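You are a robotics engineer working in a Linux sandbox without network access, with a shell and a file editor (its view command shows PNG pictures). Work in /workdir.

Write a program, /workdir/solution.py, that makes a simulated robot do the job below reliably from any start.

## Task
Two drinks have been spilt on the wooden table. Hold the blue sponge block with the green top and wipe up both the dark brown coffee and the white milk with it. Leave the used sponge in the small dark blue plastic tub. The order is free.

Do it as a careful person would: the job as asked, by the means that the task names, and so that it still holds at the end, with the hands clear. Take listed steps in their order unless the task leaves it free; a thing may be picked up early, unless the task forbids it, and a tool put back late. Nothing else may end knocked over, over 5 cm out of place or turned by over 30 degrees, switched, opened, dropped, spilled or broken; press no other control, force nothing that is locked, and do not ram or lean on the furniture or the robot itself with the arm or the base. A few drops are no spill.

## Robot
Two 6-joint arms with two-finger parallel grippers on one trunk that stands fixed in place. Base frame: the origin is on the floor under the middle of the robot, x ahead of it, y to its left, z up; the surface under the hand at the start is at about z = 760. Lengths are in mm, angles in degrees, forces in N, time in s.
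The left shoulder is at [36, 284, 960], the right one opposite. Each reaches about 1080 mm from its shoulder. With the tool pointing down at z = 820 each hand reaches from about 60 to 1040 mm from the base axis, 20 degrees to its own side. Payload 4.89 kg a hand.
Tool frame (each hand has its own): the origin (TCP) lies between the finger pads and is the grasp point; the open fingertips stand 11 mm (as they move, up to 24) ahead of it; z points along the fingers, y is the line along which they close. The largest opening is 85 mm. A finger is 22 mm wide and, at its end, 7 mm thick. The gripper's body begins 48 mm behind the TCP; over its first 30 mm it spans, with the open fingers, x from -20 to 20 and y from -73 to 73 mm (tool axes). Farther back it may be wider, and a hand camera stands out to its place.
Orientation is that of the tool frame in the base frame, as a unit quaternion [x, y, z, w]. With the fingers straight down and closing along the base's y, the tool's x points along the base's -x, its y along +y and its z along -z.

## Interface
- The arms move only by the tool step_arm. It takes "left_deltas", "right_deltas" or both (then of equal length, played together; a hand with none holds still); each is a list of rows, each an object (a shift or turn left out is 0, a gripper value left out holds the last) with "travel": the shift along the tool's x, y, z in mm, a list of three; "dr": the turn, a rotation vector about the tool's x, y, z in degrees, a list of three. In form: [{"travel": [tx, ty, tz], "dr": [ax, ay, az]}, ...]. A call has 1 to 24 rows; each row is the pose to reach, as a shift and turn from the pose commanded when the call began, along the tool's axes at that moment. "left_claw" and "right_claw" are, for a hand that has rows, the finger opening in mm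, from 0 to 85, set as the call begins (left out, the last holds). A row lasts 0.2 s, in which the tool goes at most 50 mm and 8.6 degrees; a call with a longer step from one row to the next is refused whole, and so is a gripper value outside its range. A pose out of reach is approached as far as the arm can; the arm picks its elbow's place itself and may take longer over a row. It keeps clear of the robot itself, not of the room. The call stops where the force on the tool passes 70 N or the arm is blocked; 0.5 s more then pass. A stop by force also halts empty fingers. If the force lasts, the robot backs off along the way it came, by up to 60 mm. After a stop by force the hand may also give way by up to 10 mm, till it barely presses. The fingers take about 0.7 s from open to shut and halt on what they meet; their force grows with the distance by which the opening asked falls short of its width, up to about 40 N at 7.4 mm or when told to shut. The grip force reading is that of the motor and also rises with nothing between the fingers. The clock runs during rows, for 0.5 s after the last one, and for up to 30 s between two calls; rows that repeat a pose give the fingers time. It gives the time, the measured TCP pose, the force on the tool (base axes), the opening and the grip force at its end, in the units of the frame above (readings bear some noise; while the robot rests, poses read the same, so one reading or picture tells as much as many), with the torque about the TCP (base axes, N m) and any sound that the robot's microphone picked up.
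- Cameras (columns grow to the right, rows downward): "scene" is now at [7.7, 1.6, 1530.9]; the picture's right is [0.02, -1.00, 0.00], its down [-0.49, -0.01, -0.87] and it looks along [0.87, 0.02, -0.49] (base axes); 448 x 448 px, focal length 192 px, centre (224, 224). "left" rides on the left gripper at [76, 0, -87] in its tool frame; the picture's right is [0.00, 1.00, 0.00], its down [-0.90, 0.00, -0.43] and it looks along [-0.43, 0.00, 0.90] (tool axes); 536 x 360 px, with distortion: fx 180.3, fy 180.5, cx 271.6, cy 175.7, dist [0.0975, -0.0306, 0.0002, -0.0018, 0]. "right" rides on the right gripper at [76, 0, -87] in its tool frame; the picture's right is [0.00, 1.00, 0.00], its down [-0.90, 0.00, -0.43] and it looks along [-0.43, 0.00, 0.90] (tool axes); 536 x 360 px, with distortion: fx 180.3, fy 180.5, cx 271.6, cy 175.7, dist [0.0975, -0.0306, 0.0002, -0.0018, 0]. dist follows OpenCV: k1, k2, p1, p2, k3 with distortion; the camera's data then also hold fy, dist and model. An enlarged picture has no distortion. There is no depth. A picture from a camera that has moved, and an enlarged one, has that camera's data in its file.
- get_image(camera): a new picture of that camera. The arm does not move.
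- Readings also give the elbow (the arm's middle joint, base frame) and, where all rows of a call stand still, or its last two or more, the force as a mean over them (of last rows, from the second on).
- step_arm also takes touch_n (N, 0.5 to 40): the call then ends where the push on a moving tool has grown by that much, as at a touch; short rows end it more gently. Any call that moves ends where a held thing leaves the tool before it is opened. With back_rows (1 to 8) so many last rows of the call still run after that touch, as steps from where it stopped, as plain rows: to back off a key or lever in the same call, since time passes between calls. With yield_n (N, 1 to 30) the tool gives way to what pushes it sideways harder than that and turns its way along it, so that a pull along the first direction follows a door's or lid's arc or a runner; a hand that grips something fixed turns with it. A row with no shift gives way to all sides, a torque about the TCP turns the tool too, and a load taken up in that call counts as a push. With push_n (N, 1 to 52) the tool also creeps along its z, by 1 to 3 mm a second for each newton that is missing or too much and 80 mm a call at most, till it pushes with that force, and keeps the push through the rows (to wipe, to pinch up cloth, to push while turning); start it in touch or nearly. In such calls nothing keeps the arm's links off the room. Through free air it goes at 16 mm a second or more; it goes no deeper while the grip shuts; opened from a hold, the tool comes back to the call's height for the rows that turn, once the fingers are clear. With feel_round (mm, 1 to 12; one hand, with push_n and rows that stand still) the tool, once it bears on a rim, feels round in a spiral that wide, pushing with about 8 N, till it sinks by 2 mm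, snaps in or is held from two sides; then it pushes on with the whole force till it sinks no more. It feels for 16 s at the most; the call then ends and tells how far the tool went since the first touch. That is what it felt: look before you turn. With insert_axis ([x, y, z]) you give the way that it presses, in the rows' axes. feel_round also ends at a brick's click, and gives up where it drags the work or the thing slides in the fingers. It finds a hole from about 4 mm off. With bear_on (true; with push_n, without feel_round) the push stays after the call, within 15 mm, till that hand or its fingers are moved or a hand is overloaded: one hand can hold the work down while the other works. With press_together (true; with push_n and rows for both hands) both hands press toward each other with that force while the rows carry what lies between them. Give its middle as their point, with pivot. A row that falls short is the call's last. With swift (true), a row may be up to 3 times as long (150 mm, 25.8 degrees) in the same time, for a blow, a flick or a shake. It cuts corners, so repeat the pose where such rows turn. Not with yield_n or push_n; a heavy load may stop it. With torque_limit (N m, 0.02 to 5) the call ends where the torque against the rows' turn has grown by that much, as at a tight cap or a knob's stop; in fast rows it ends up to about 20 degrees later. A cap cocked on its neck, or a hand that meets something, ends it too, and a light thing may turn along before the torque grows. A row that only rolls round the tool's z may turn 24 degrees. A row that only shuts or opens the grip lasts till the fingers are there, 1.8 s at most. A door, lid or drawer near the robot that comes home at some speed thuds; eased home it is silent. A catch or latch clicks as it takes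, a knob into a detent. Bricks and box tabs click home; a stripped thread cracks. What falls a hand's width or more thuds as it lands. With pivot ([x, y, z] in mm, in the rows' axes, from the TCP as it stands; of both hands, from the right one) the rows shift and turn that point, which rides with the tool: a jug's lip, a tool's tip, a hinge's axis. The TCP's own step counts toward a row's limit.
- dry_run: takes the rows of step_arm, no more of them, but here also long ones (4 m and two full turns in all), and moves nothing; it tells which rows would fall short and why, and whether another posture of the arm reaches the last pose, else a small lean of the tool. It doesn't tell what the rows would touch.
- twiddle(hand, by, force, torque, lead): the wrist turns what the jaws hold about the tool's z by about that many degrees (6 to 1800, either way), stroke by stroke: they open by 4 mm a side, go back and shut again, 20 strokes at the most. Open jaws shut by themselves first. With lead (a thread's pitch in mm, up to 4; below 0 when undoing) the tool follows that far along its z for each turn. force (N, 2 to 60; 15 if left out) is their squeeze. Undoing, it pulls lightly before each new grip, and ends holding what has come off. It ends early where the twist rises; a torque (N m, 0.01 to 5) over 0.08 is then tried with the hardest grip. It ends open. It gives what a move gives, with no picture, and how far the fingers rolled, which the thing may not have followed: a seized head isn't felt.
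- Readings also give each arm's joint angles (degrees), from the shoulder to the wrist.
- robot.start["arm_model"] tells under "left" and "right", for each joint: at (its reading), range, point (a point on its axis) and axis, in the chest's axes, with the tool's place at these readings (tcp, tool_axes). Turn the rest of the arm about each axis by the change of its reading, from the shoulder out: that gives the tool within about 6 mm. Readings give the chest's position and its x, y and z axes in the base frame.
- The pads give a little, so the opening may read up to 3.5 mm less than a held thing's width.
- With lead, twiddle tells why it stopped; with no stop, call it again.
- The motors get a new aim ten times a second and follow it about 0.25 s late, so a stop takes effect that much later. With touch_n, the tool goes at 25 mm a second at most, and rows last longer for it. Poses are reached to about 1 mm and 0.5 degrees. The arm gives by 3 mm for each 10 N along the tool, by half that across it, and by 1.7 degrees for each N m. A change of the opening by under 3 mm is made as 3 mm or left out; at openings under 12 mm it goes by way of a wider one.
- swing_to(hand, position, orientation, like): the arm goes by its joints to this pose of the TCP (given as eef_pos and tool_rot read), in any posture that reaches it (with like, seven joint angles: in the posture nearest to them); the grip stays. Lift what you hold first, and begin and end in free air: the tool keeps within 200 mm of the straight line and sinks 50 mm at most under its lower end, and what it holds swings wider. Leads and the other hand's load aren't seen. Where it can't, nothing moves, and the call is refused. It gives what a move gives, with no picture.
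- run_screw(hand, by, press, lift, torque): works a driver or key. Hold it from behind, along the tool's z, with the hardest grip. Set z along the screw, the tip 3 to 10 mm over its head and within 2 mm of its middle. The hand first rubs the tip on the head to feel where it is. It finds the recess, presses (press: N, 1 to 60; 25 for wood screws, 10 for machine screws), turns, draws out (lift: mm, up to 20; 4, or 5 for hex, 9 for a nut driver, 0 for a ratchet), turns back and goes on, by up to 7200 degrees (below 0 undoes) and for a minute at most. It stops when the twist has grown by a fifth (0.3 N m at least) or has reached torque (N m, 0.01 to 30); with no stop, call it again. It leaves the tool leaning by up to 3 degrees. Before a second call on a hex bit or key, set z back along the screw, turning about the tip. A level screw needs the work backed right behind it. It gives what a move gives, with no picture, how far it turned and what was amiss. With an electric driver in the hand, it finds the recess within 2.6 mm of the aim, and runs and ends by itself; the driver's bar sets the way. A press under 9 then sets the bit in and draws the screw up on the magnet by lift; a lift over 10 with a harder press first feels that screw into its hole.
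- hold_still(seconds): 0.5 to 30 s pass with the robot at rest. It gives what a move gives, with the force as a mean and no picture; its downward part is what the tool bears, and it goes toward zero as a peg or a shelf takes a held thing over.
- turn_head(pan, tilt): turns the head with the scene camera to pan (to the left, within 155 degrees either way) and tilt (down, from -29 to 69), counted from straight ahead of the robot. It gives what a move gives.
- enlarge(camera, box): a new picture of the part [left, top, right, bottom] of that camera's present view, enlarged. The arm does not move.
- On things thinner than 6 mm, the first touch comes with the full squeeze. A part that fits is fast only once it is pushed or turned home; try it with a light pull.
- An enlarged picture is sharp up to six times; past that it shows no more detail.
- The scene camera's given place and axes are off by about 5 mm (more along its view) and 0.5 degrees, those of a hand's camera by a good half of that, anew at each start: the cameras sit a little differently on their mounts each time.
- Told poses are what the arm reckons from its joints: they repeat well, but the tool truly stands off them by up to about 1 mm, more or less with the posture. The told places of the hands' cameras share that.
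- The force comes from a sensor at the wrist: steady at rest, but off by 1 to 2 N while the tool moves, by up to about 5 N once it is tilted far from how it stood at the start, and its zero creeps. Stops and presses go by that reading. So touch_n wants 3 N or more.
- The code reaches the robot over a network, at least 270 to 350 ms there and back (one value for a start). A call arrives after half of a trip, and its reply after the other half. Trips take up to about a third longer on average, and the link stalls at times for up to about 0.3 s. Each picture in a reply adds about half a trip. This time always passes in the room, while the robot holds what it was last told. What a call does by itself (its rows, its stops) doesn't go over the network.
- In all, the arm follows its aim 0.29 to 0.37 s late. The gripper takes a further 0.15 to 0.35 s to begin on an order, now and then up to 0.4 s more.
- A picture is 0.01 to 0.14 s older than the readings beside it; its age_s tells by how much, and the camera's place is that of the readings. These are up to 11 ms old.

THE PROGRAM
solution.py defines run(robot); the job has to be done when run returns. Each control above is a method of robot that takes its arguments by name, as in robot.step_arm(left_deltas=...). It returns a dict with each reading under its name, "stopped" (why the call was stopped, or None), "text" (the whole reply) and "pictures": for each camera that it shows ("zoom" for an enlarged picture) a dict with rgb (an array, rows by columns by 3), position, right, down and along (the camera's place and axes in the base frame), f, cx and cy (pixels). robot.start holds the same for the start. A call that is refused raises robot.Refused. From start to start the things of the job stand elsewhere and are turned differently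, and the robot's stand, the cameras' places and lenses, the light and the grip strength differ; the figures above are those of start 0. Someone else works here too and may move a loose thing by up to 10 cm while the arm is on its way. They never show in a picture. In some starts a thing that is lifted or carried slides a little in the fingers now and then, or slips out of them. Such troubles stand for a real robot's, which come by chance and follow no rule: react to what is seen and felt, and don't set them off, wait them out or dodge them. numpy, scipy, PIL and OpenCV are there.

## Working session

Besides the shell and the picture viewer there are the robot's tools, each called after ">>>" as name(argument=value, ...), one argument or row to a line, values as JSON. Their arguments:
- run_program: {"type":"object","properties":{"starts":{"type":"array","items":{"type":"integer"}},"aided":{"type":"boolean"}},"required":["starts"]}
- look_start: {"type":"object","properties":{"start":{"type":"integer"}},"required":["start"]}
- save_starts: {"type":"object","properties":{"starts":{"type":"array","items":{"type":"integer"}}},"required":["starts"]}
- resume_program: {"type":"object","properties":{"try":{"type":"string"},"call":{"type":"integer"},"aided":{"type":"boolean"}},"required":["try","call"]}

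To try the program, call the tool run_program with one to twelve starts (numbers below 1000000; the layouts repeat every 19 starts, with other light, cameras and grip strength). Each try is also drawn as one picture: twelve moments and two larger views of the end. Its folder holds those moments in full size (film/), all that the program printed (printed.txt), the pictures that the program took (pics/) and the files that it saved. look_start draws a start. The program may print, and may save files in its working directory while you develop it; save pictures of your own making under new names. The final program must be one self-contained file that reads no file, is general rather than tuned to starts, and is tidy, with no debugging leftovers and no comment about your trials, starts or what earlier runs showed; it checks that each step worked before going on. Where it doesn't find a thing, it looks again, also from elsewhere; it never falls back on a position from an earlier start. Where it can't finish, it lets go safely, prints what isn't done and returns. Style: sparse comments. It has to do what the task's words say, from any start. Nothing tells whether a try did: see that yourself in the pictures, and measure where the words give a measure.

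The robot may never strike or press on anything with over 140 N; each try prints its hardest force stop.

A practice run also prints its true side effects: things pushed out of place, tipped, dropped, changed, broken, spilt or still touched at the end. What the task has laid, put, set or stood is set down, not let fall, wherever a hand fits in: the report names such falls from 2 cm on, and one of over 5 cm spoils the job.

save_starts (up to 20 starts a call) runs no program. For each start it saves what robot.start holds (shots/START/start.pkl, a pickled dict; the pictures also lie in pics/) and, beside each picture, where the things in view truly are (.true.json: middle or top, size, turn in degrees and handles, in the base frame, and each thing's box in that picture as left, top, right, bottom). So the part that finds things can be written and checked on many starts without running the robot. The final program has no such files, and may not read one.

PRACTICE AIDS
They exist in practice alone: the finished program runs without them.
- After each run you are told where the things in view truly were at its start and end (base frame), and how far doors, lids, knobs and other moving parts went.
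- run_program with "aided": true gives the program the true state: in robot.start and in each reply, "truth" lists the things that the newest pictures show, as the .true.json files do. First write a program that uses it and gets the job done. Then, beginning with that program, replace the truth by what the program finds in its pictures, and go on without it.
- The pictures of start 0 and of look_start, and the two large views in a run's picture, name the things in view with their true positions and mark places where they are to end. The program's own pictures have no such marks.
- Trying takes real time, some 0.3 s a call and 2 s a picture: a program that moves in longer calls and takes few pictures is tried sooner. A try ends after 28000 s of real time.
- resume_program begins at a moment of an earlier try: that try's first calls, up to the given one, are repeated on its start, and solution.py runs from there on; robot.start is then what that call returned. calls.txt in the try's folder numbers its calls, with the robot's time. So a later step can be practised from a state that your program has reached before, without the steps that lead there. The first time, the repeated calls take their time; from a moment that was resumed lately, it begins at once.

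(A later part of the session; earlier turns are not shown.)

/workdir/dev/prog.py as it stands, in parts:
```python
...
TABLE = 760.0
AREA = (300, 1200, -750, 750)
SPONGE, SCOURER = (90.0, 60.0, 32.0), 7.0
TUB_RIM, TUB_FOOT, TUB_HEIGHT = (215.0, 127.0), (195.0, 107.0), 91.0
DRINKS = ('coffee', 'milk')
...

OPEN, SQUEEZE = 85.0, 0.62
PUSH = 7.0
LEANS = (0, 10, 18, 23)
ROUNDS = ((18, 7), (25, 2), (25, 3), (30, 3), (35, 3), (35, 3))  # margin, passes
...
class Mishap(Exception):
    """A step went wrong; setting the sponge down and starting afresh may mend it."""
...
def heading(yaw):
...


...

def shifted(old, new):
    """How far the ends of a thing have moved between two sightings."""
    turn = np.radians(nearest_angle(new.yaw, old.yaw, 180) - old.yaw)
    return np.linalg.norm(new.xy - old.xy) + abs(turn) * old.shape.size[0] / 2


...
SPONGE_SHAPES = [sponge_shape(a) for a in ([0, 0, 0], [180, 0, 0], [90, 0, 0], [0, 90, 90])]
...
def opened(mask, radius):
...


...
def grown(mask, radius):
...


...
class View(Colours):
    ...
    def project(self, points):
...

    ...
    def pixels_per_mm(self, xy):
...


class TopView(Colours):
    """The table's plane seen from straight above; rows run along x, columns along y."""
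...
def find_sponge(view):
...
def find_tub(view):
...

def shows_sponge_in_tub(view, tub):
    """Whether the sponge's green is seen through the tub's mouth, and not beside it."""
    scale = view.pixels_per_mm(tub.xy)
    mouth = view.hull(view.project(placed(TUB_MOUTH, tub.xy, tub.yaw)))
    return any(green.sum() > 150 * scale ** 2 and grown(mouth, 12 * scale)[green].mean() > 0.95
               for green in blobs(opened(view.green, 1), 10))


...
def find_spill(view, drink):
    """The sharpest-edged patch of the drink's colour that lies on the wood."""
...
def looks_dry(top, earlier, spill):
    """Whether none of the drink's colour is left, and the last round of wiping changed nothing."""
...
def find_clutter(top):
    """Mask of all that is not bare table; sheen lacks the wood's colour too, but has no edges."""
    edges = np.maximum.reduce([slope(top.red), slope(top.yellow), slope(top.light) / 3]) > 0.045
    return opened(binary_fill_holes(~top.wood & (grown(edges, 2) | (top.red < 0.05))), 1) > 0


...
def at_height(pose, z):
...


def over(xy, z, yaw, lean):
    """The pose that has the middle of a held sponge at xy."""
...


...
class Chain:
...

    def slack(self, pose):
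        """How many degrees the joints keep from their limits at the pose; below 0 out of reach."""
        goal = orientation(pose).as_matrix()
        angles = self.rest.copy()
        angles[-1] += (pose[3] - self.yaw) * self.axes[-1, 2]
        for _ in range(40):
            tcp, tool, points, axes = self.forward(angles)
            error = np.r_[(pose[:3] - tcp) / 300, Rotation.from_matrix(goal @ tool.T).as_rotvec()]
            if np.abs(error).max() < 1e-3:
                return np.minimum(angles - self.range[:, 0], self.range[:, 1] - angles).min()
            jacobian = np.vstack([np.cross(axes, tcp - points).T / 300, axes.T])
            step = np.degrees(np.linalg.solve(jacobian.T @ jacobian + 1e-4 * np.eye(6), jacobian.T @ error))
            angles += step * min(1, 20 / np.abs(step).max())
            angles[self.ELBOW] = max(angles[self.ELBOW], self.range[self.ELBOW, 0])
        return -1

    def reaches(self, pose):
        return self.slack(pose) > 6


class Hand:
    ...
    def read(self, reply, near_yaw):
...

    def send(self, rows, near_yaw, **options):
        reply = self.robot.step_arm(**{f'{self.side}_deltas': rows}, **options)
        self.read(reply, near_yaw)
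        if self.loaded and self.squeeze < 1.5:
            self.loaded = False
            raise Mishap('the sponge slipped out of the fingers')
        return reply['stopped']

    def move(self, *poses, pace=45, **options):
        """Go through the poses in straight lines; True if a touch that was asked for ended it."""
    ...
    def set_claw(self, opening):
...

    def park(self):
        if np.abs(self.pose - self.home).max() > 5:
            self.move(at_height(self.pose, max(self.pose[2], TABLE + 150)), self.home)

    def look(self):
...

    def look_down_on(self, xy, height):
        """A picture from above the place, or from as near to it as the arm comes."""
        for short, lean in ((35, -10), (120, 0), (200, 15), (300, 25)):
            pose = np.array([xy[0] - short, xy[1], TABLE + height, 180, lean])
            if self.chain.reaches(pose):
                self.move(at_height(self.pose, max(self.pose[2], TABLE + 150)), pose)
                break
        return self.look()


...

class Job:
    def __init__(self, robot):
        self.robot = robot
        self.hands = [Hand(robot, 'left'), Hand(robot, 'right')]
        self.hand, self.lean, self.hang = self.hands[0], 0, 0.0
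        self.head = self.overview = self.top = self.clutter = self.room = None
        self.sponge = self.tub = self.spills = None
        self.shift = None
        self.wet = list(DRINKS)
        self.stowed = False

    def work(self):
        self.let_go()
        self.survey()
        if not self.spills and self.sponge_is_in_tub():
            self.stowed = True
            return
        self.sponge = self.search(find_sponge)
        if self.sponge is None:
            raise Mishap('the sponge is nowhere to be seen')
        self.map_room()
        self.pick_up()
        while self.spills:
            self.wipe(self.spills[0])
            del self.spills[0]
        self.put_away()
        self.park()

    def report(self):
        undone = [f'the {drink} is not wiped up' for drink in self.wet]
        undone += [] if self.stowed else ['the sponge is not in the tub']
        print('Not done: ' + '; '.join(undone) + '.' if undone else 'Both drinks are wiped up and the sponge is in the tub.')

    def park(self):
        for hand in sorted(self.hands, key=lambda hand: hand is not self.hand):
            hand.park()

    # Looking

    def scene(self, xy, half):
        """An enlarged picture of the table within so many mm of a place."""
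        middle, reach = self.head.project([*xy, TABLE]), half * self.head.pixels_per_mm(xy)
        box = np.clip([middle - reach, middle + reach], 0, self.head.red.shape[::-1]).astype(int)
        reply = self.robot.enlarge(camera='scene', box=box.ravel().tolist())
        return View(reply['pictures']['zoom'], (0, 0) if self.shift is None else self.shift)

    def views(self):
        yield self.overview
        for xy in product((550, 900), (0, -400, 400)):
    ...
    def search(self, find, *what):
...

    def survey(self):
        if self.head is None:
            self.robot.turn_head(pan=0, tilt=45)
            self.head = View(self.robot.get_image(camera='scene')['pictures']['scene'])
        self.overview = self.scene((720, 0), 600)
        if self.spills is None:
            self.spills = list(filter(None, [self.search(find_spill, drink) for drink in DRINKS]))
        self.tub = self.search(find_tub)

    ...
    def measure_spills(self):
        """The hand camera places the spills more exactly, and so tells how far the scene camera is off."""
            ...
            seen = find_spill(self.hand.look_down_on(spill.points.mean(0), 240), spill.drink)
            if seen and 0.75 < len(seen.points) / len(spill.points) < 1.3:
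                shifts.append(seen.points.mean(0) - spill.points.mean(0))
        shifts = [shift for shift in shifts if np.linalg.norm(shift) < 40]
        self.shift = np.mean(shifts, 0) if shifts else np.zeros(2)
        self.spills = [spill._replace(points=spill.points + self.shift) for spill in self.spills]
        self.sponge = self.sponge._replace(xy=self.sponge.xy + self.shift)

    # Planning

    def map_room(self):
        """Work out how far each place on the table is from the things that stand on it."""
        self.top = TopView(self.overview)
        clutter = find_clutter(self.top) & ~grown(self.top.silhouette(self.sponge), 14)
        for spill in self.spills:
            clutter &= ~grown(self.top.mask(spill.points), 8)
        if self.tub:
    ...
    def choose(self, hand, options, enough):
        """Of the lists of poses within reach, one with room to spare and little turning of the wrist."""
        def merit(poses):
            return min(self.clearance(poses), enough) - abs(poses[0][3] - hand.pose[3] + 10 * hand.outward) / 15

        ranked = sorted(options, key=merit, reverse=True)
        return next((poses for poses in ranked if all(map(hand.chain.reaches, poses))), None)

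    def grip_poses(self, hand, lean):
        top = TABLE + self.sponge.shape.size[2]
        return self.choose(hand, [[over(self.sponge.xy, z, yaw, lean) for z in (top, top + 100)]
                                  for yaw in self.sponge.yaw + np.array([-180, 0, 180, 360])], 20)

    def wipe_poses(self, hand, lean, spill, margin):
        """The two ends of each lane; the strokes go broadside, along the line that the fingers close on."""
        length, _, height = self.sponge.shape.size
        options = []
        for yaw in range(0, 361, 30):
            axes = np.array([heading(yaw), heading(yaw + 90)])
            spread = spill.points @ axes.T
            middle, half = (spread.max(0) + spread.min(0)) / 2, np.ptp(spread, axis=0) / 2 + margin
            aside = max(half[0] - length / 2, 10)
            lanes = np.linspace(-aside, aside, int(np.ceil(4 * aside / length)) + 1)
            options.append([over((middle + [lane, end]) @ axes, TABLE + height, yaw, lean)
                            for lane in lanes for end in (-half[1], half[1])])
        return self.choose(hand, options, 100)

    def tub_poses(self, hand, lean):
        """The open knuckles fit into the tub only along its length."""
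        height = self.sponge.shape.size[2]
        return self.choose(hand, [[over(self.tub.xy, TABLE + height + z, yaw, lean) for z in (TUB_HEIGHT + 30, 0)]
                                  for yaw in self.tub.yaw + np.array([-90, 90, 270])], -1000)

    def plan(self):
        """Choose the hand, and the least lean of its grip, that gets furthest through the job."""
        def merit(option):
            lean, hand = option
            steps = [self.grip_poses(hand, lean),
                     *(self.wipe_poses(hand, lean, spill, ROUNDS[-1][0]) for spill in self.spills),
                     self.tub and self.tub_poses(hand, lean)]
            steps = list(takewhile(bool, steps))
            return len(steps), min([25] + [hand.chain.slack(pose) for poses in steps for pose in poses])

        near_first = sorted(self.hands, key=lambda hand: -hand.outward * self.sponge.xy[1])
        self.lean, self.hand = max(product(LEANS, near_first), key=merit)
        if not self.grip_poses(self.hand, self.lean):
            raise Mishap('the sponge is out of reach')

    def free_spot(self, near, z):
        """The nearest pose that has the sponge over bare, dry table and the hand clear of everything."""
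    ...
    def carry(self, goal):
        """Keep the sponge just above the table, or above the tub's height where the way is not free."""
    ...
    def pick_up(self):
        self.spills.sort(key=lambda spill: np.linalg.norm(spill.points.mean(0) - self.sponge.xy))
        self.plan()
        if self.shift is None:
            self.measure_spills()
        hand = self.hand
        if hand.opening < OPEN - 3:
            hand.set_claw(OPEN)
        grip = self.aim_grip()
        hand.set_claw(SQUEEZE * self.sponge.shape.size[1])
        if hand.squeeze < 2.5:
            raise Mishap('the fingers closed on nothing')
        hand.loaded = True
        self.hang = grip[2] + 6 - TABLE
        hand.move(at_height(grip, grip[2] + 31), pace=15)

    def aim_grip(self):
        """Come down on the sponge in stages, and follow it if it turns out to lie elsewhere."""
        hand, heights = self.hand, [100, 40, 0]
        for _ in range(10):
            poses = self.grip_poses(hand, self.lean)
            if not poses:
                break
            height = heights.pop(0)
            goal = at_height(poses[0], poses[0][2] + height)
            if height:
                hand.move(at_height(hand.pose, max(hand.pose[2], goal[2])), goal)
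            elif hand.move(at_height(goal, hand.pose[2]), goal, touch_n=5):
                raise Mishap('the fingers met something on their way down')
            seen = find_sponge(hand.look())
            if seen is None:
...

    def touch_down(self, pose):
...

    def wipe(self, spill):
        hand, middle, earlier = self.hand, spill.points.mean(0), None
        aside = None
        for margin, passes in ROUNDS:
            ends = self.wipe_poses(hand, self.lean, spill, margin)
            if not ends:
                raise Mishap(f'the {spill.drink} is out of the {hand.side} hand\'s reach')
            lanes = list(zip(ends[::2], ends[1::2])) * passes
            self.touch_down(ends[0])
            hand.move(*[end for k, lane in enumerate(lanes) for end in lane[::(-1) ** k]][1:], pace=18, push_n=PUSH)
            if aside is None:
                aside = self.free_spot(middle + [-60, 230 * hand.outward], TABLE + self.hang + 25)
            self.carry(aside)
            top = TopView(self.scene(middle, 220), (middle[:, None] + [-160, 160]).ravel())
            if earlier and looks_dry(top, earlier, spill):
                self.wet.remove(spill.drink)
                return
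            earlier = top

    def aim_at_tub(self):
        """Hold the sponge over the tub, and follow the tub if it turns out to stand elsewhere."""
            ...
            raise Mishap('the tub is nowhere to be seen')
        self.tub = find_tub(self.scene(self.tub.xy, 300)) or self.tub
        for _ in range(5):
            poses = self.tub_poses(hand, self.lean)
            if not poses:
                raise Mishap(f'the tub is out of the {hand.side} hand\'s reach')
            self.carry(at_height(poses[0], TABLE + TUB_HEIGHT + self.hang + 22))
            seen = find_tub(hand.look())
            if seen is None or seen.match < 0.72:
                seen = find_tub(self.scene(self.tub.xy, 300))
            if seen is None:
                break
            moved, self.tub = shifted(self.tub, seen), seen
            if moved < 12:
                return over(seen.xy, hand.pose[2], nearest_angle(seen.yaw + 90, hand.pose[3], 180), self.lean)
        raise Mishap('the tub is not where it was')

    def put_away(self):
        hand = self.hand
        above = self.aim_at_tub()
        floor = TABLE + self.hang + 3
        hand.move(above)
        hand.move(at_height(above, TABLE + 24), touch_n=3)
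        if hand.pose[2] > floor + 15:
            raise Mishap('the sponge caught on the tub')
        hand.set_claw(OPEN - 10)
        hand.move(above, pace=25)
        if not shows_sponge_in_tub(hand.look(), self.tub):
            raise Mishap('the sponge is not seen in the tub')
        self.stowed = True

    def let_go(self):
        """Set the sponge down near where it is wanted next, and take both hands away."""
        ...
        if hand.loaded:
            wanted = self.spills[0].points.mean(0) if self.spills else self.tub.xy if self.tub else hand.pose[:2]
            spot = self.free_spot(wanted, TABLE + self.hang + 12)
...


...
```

```bash
cd /workdir/dev && python3 - <<'EOF'
s=open('prog.py').read()
def rep(a,b):
    global s
    assert s.count(a)==1,(s.count(a),a)
    s=s.replace(a,b)
rep("LEANS = (0, 10, 18, 23)","LEANS = (0, 10, 18, 24, 30, 36)")
rep("OPEN, SQUEEZE = 85.0, 0.62\n","CLEAR = TABLE + TUB_HEIGHT + 65\nOPEN, SQUEEZE = 85.0, 0.62\n")
rep("""    return opened(binary_fill_holes(~top.wood & (grown(edges, 2) | (top.red < 0.05))), 1) > 0
""","""    return opened(binary_fill_holes(~top.wood & grown(edges, 2)), 1) + opened(top.red < 0.05, 25) > 0
""")
rep("""
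    def reaches(self, pose):
        return self.slack(pose) > 6
""","")
rep("""    def send(self, rows""","""    def slack(self, pose):
        return self.chain.slack(at_height(pose, max(pose[2], CLEAR)))

    def reaches(self, pose):
        return self.slack(pose) > 6

    def send(self, rows""")
s=s.replace("hand.chain.reaches","hand.reaches").replace("self.chain.reaches","self.reaches").replace("hand.chain.slack","hand.slack")
rep("""    def park(self):
        if np.abs(self.pose - self.home).max() > 5:
            self.move(at_height(self.pose, max(self.pose[2], TABLE + 150)), self.home)
""","""    def fly_to(self, pose, low=CLEAR):
        self.move(at_height(self.pose, max(self.pose[2], low)), pose)

    def park(self):
        if np.abs(self.pose - self.home).max() > 8:
            self.fly_to(self.home)
""")
rep("self.move(at_height(self.pose, max(self.pose[2], TABLE + 150)), pose)","self.fly_to(pose)")
rep("hand.move(at_height(hand.pose, max(hand.pose[2], goal[2])), goal)","hand.fly_to(goal, goal[2])")

a=s.index("class Job:"); b=s.index("    # Looking")
s=s[:a]+'''class Job:
    def __init__(self, robot):
        self.robot = robot
        self.hands = [Hand(robot, 'left'), Hand(robot, 'right')]
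        self.hand, self.lean, self.hang = self.hands[0], 0, 0.0
        self.head = self.overview = self.top = self.room = None
        self.sponge = self.tub = self.spills = None
        self.shift = np.zeros(2)
        self.wet = list(DRINKS)
        self.stowed = False

    def work(self):
        self.let_go()
        if self.spills is None:
            self.find_spills()
        self.overview = self.scene(*WHOLE_TABLE)
        self.tub = self.search(find_tub)
        if not self.spills and self.sponge_is_in_tub():
            self.stowed = True
            return
        self.pick_up()
        while self.spills:
            self.wipe(self.spills[0])
            del self.spills[0]
        self.put_away()
        self.park()

    def report(self):
        undone = [f'the {drink} is not wiped up' for drink in self.wet]
        if not self.stowed:
            undone.append('the sponge is not in the tub')
        print(f'Not done: {"; ".join(undone)}.' if undone else 'Both drinks are wiped up; the sponge is in the tub.')

    def park(self):
        for hand in self.hands:
            hand.park()

    def hands_by_nearness(self, xy):
        return sorted(self.hands, key=lambda hand: -hand.outward * xy[1])

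'''+s[b:]
rep("AREA = (300, 1200, -750, 750)\n","AREA = (300, 1200, -750, 750)\nWHOLE_TABLE = ((720, 0), 600)\n")
rep("(0, 0) if self.shift is None else self.shift","self.shift")
a=s.index("    def survey(self):"); b=s.index("    # Planning")
s=s[:a]+'''    def find_spills(self):
        self.robot.turn_head(pan=0, tilt=45)
        self.head = View(self.robot.get_image(camera='scene')['pictures']['scene'])
        self.overview = self.scene(*WHOLE_TABLE)
        spills = list(filter(None, [self.search(find_spill, drink) for drink in DRINKS]))
        # A hand camera places them more exactly, and so tells how far the scene camera is off.
        shifts = []
        for spill in spills:
            hand = self.hands_by_nearness(sum(map(middle, spills)))[0]
            seen = find_spill(hand.look_down_on(middle(spill), 240), spill.drink)
            if seen and np.linalg.norm(middle(seen) - middle(spill)) < 40 and len(seen.points) > 0.75 * len(spill.points):
                shifts.append(middle(seen) - middle(spill))
        self.park()
        if shifts:
            self.shift = np.mean(shifts, 0)
        self.spills = [spill._replace(points=spill.points + self.shift) for spill in spills]

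    def sponge_is_in_tub(self):
        if self.tub is None:
            raise Mishap('the tub is nowhere to be seen')
        if shows_sponge_in_tub(self.scene(self.tub.xy, 250)):
            return True
        if find_sponge(self.overview):
            return False
        inside = shows_sponge_in_tub(self.hands_by_nearness(self.tub.xy)[0].look_down_on(self.tub.xy, 300))
        self.park()
        return inside

    def check_hold(self):
        """The green top must still end where it should, on the camera's side of the fingers."""
        if self.sponge.shape is not SPONGE_SHAPES[0]:
            return
        pose, view = self.hand.pose, self.hand.look()
        along = np.arange(-45.0, 90.0)
        line = [[*(pose[:2] + mm * heading(pose[3])), pose[2] - self.hang + SPONGE[2]] for mm in along]
        columns, rows = view.project(line).astype(int).T
        end = along[view.green[rows.clip(0, len(view.green) - 1), columns]].max(initial=-99)
        if abs(end - SQUEEZED_LENGTH / 2) > 13:
            raise Mishap('the sponge has slid in the fingers')

'''+s[b:]
rep("SPONGE, SCOURER = (90.0, 60.0, 32.0), 7.0","SPONGE, SCOURER, SQUEEZED_LENGTH = (90.0, 60.0, 32.0), 7.0, 98.0")
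rep('''def shows_sponge_in_tub(view, tub):
    """Whether the sponge's green is seen through the tub's mouth, and not beside it."""
''','''def shows_sponge_in_tub(view):
    """Whether the sponge's green is seen through the tub's mouth, and not beside it."""
    tub = find_tub(view)
    if tub is None:
        return False
''')
rep("def shifted(old, new):","def middle(spill):\n    return spill.points.mean(0)\n\n\ndef shifted(old, new):")
rep("""        middle, reach = self.head.project([*xy, TABLE]), half * self.head.pixels_per_mm(xy)
        box = np.clip([middle - reach, middle + reach]""","""        centre, reach = self.head.project([*xy, TABLE]), half * self.head.pixels_per_mm(xy)
        box = np.clip([centre - reach, centre + reach]""")
rep("middle, half = (spread.max(0)","centre, half = (spread.max(0)")
rep("over((middle + [lane, end])","over((centre + [lane, end])")
rep("""        top = TABLE + self.sponge.shape.size[2]
        return self.choose(hand, [[over(self.sponge.xy, z, yaw, lean) for z in (top, top + 100)]
                                  for yaw in self.sponge.yaw + np.array([-180, 0, 180, 360])], 20)
""","""        z = TABLE + self.sponge.shape.size[2]
        yaws = self.sponge.yaw + np.array([-180, 0, 180, 360])
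        return self.choose(hand, [[over(self.sponge.xy, z, yaw, lean)] for yaw in yaws], 20)
""")
rep("""        height = self.sponge.shape.size[2]
        return self.choose(hand, [[over(self.tub.xy, TABLE + height + z, yaw, lean) for z in (TUB_HEIGHT + 30, 0)]
                                  for yaw in self.tub.yaw + np.array([-90, 90, 270])], -1000)
""","""        z = TABLE + TUB_HEIGHT + self.sponge.shape.size[2] + 28
        yaws = self.tub.yaw + np.array([-90, 90, 270])
        return self.choose(hand, [[over(self.tub.xy + 3 * heading(yaw), z, yaw, lean)] for yaw in yaws], -1000)
""")
rep("min([25] +","min([18] +")
rep("""        near_first = sorted(self.hands, key=lambda hand: -hand.outward * self.sponge.xy[1])
        self.lean, self.hand = max(product(LEANS, near_first), key=merit)
""","""        self.lean, self.hand = max(product(LEANS, self.hands_by_nearness(self.sponge.xy)), key=merit)
""")
rep("""        self.spills.sort(key=lambda spill: np.linalg.norm(spill.points.mean(0) - self.sponge.xy))
        self.plan()
        if self.shift is None:
            self.measure_spills()
""","""        self.sponge = self.search(find_sponge)
        if self.sponge is None:
            raise Mishap('the sponge is nowhere to be seen')
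        self.spills.sort(key=lambda spill: np.linalg.norm(middle(spill) - self.sponge.xy))
        self.map_room()
        self.plan()
""")
rep("""        hand, middle, earlier = self.hand, spill.points.mean(0), None
        aside = None
""","""        hand, aside, earlier = self.hand, None, None
""")
rep("self.free_spot(middle + [-60","self.free_spot(middle(spill) + [-60")
rep("""            top = TopView(self.scene(middle, 220), (middle[:, None] + [-160, 160]).ravel())
            if earlier and looks_dry(top, earlier, spill):
                self.wet.remove(spill.drink)
                return
""","""            top = TopView(self.scene(middle(spill), 220), (middle(spill)[:, None] + [-160, 160]).ravel())
            if earlier and looks_dry(top, earlier, spill):
                self.wet.remove(spill.drink)
                return
""")
rep("""            self.touch_down(ends[0])
""","""            self.check_hold()
            self.touch_down(ends[0])
""")
a=s.index("        self.tub = find_tub(self.scene(self.tub.xy, 300)) or self.tub"); b=s.index("    def let_go")
s=s[:a]+'''        self.tub = find_tub(self.scene(self.tub.xy, 300)) or self.tub
        moved = np.inf
        for _ in range(6):
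            poses = self.tub_poses(hand, self.lean)
            if not poses:
                raise Mishap(f"the tub is out of the {hand.side} hand's reach")
            self.carry(poses[0])
            if moved < 12:
                return poses[0]
            seen = find_tub(hand.look())
            if seen is None or seen.match < 0.72:
                seen = find_tub(self.scene(self.tub.xy, 300))
            if seen is None:
                break
            moved, self.tub = shifted(self.tub, seen), seen
        raise Mishap('the tub is not where it was')

    def put_away(self):
        hand = self.hand
        self.check_hold()
        above = self.aim_at_tub()
        hand.move(at_height(above, TABLE + 24), touch_n=3)
        if hand.pose[2] > TABLE + self.hang + 20:
            raise Mishap('the sponge caught on the tub')
        hand.set_claw(OPEN - 10)
        hand.move(above, pace=25)
        if not shows_sponge_in_tub(hand.look()):
            raise Mishap('the sponge is not seen in the tub')
        self.stowed = True

'''+s[b:]
rep("wanted = self.spills[0].points.mean(0) if","wanted = middle(self.spills[0]) if")
rep("""raise Mishap(f'the {spill.drink} is out of the {hand.side} hand\\'s reach')""","""raise Mishap(f"the {spill.drink} is out of the {hand.side} hand's reach")""")
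open('prog.py','w').write(s)
EOF
sed -n '/^# -* the job/,$p' prog.py
```

```text
# ---------------------------------------------------------------- the job

class Job:
    def __init__(self, robot):
        self.robot = robot
        self.hands = [Hand(robot, 'left'), Hand(robot, 'right')]
        self.hand, self.lean, self.hang = self.hands[0], 0, 0.0
        self.head = self.overview = self.top = self.room = None
        self.sponge = self.tub = self.spills = None
        self.shift = np.zeros(2)
        self.wet = list(DRINKS)
        self.stowed = False

    def work(self):
        self.let_go()
        if self.spills is None:
            self.find_spills()
        self.overview = self.scene(*WHOLE_TABLE)
        self.tub = self.search(find_tub)
        if not self.spills and self.sponge_is_in_tub():
            self.stowed = True
            return
        self.pick_up()
        while self.spills:
            self.wipe(self.spills[0])
            del self.spills[0]
        self.put_away()
        self.park()

    def report(self):
        undone = [f'the {drink} is not wiped up' for drink in self.wet]
        if not self.stowed:
            undone.append('the sponge is not in the tub')
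        print(f'Not done: {"; ".join(undone)}.' if undone else 'Both drinks are wiped up; the sponge is in the tub.')

    def park(self):
        for hand in self.hands:
            hand.park()

    def hands_by_nearness(self, xy):
        return sorted(self.hands, key=lambda hand: -hand.outward * xy[1])

    # Looking

    def scene(self, xy, half):
        """An enlarged picture of the table within so many mm of a place."""
        centre, reach = self.head.project([*xy, TABLE]), half * self.head.pixels_per_mm(xy)
        box = np.clip([centre - reach, centre + reach], 0, self.head.red.shape[::-1]).astype(int)
        reply = self.robot.enlarge(camera='scene', box=box.ravel().tolist())
        return View(reply['pictures']['zoom'], self.shift)

    def views(self):
        yield self.overview
        for xy in product((550, 900), (0, -400, 400)):
            yield self.scene(xy, 320)
        for hand in self.hands:
            for x, y in ((550, 450), (550, 100), (950, 100), (950, 450)):
                yield hand.look_down_on((x, y * hand.outward), 320)
            hand.park()

    def search(self, find, *what):
        found = next(filter(None, (find(view, *what) for view in self.views())), None)
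        self.park()
        return found

    def find_spills(self):
        self.robot.turn_head(pan=0, tilt=45)
        self.head = View(self.robot.get_image(camera='scene')['pictures']['scene'])
        self.overview = self.scene(*WHOLE_TABLE)
        spills = list(filter(None, [self.search(find_spill, drink) for drink in DRINKS]))
        # A hand camera places them more exactly, and so tells how far the scene camera is off.
        shifts = []
        for spill in spills:
            hand = self.hands_by_nearness(sum(map(middle, spills)))[0]
            seen = find_spill(hand.look_down_on(middle(spill), 240), spill.drink)
            if seen and np.linalg.norm(middle(seen) - middle(spill)) < 40 and len(seen.points) > 0.75 * len(spill.points):
                shifts.append(middle(seen) - middle(spill))
        self.park()
        if shifts:
            self.shift = np.mean(shifts, 0)
        self.spills = [spill._replace(points=spill.points + self.shift) for spill in spills]

    def sponge_is_in_tub(self):
        if self.tub is None:
            raise Mishap('the tub is nowhere to be seen')
        if shows_sponge_in_tub(self.scene(self.tub.xy, 250)):
            return True
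        if find_sponge(self.overview):
            return False
        inside = shows_sponge_in_tub(self.hands_by_nearness(self.tub.xy)[0].look_down_on(self.tub.xy, 300))
        self.park()
        return inside

    def check_hold(self):
        """The green top must still end where it should, on the camera's side of the fingers."""
        if self.sponge.shape is not SPONGE_SHAPES[0]:
            return
        pose, view = self.hand.pose, self.hand.look()
        along = np.arange(-45.0, 90.0)
        line = [[*(pose[:2] + mm * heading(pose[3])), pose[2] - self.hang + SPONGE[2]] for mm in along]
        columns, rows = view.project(line).astype(int).T
        end = along[view.green[rows.clip(0, len(view.green) - 1), columns]].max(initial=-99)
        if abs(end - SQUEEZED_LENGTH / 2) > 13:
            raise Mishap('the sponge has slid in the fingers')

    # Planning

    def map_room(self):
        """Work out how far each place on the table is from the things that stand on it."""
        self.top = TopView(self.overview)
        clutter = find_clutter(self.top) & ~grown(self.top.silhouette(self.sponge), 14)
        for spill in self.spills:
            clutter &= ~grown(self.top.mask(spill.points), 8)
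        if self.tub:
            clutter |= self.top.mask(corners(self.tub))
        self.room = PIXEL * (distance_to(clutter) - distance_to(~clutter))

    def clearance(self, poses):
        points = np.vstack([orientation(pose).apply(HAND_OUTLINE) + pose[:3] for pose in poses])
        return self.top.at(self.room, points).min()

    def choose(self, hand, options, enough):
        """Of the lists of poses within reach, one with room to spare and little turning of the wrist."""
        def merit(poses):
            return min(self.clearance(poses), enough) - abs(poses[0][3] - hand.pose[3] + 10 * hand.outward) / 15

        ranked = sorted(options, key=merit, reverse=True)
        return next((poses for poses in ranked if all(map(hand.reaches, poses))), None)

    def grip_poses(self, hand, lean):
        z = TABLE + self.sponge.shape.size[2]
        yaws = self.sponge.yaw + np.array([-180, 0, 180, 360])
        return self.choose(hand, [[over(self.sponge.xy, z, yaw, lean)] for yaw in yaws], 20)

    def wipe_poses(self, hand, lean, spill, margin):
        """The two ends of each lane; the strokes go broadside, along the line that the fingers close on."""
        length, _, height = self.sponge.shape.size
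        options = []
        for yaw in range(0, 361, 30):
            axes = np.array([heading(yaw), heading(yaw + 90)])
            spread = spill.points @ axes.T
            centre, half = (spread.max(0) + spread.min(0)) / 2, np.ptp(spread, axis=0) / 2 + margin
            aside = max(half[0] - length / 2, 10)
            lanes = np.linspace(-aside, aside, int(np.ceil(4 * aside / length)) + 1)
            options.append([over((centre + [lane, end]) @ axes, TABLE + height, yaw, lean)
                            for lane in lanes for end in (-half[1], half[1])])
        return self.choose(hand, options, 100)

    def tub_poses(self, hand, lean):
        """The open knuckles fit into the tub only along its length."""
        z = TABLE + TUB_HEIGHT + self.sponge.shape.size[2] + 28
        yaws = self.tub.yaw + np.array([-90, 90, 270])
        return self.choose(hand, [[over(self.tub.xy + 3 * heading(yaw), z, yaw, lean)] for yaw in yaws], -1000)

    def plan(self):
        """Choose the hand, and the least lean of its grip, that gets furthest through the job."""
        def merit(option):
            lean, hand = option
            steps = [self.grip_poses(hand, lean),
                     *(self.wipe_poses(hand, lean, spill, ROUNDS[-1][0]) for spill in self.spills),
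                     self.tub and self.tub_poses(hand, lean)]
            steps = list(takewhile(bool, steps))
            return len(steps), min([18] + [hand.slack(pose) for poses in steps for pose in poses])

        self.lean, self.hand = max(product(LEANS, self.hands_by_nearness(self.sponge.xy)), key=merit)
        if not self.grip_poses(self.hand, self.lean):
            raise Mishap('the sponge is out of reach')

    def free_spot(self, near, z):
        """The nearest pose that has the sponge over bare, dry table and the hand clear of everything."""
        free = (self.room > 75) & self.top.wood
        for spill in self.spills:
            free &= ~grown(self.top.mask(spill.points), 75 / PIXEL)
        spots = self.top.xy[::10, ::10][free[::10, ::10]]
        for xy in spots[np.argsort(np.linalg.norm(spots - near, axis=1))]:
            pose = over(xy, z, self.hand.pose[3], self.lean)
            if self.clearance([pose]) > 25 and self.hand.reaches(pose):
                return pose
        return at_height(self.hand.pose, z)

    # Doing

    def carry(self, goal):
        """Keep the sponge just above the table, or above the tub's height where the way is not free."""
        hand = self.hand
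        z = TABLE + self.hang + 25
        if self.clearance(np.linspace(hand.pose, goal, 15)) < 10:
            z += TUB_HEIGHT
        z = max(z, goal[2])
        way = [at_height(hand.pose, z)] if hand.pose[2] < z - 3 else []
        hand.move(*way, at_height(goal, z), goal, pace=35)

    def pick_up(self):
        self.sponge = self.search(find_sponge)
        if self.sponge is None:
            raise Mishap('the sponge is nowhere to be seen')
        self.spills.sort(key=lambda spill: np.linalg.norm(middle(spill) - self.sponge.xy))
        self.map_room()
        self.plan()
        hand = self.hand
        if hand.opening < OPEN - 3:
            hand.set_claw(OPEN)
        grip = self.aim_grip()
        hand.set_claw(SQUEEZE * self.sponge.shape.size[1])
        if hand.squeeze < 2.5:
            raise Mishap('the fingers closed on nothing')
        hand.loaded = True
        self.hang = grip[2] + 6 - TABLE
        hand.move(at_height(grip, grip[2] + 31), pace=15)

    def aim_grip(self):
        """Come down on the sponge in stages, and follow it if it turns out to lie elsewhere."""
        hand, heights = self.hand, [100, 40, 0]
        for _ in range(10):
            poses = self.grip_poses(hand, self.lean)
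            if not poses:
                break
            height = heights.pop(0)
            goal = at_height(poses[0], poses[0][2] + height)
            if height:
                hand.fly_to(goal, goal[2])
            elif hand.move(at_height(goal, hand.pose[2]), goal, touch_n=5):
                raise Mishap('the fingers met something on their way down')
            seen = find_sponge(hand.look())
            if seen is None:
                break
            if shifted(self.sponge, seen) > 12:
                heights = [100, 40, 0]
            elif not heights:
                return goal
            self.sponge = seen
        raise Mishap('the sponge is not where it was')

    def touch_down(self, pose):
        self.carry(at_height(pose, TABLE + self.hang + 12))
        if not self.hand.move(at_height(pose, TABLE + 22), touch_n=4):
            raise Mishap('the sponge does not reach the table')
        self.hang = self.hand.pose[2] - TABLE

    def wipe(self, spill):
        hand, aside, earlier = self.hand, None, None
        for margin, passes in ROUNDS:
            ends = self.wipe_poses(hand, self.lean, spill, margin)
            if not ends:
                raise Mishap(f"the {spill.drink} is out of the {hand.side} hand's reach")
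            lanes = list(zip(ends[::2], ends[1::2])) * passes
            self.check_hold()
            self.touch_down(ends[0])
            hand.move(*[end for k, lane in enumerate(lanes) for end in lane[::(-1) ** k]][1:], pace=18, push_n=PUSH)
            if aside is None:
                aside = self.free_spot(middle(spill) + [-60, 230 * hand.outward], TABLE + self.hang + 25)
            self.carry(aside)
            top = TopView(self.scene(middle(spill), 220), (middle(spill)[:, None] + [-160, 160]).ravel())
            if earlier and looks_dry(top, earlier, spill):
                self.wet.remove(spill.drink)
                return
            earlier = top

    def aim_at_tub(self):
        """Hold the sponge over the tub, and follow the tub if it turns out to stand elsewhere."""
        hand = self.hand
        if self.tub is None:
            raise Mishap('the tub is nowhere to be seen')
        self.tub = find_tub(self.scene(self.tub.xy, 300)) or self.tub
        moved = np.inf
        for _ in range(6):
            poses = self.tub_poses(hand, self.lean)
            if not poses:
                raise Mishap(f"the tub is out of the {hand.side} hand's reach")
            self.carry(poses[0])
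            if moved < 12:
                return poses[0]
            seen = find_tub(hand.look())
            if seen is None or seen.match < 0.72:
                seen = find_tub(self.scene(self.tub.xy, 300))
            if seen is None:
                break
            moved, self.tub = shifted(self.tub, seen), seen
        raise Mishap('the tub is not where it was')

    def put_away(self):
        hand = self.hand
        self.check_hold()
        above = self.aim_at_tub()
        hand.move(at_height(above, TABLE + 24), touch_n=3)
        if hand.pose[2] > TABLE + self.hang + 20:
            raise Mishap('the sponge caught on the tub')
        hand.set_claw(OPEN - 10)
        hand.move(above, pace=25)
        if not shows_sponge_in_tub(hand.look()):
            raise Mishap('the sponge is not seen in the tub')
        self.stowed = True

    def let_go(self):
        """Set the sponge down near where it is wanted next, and take both hands away."""
        hand = self.hand
        if hand.loaded:
            wanted = middle(self.spills[0]) if self.spills else self.tub.xy if self.tub else hand.pose[:2]
            spot = self.free_spot(wanted, TABLE + self.hang + 12)
            self.carry(spot)
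            hand.move(at_height(spot, TABLE + 22), touch_n=3)
        if hand.opening < OPEN - 15:
            hand.set_claw(OPEN - 10)
        self.park()


def run(robot):
    job = Job(robot)
    for _ in range(TRIES):
        try:
            job.work()
            break
        except (Mishap, robot.Refused) as mishap:
            print(f'Starting afresh: {mishap}.')
    else:
        with suppress(Mishap, robot.Refused):
            job.let_go()
    job.report()
```

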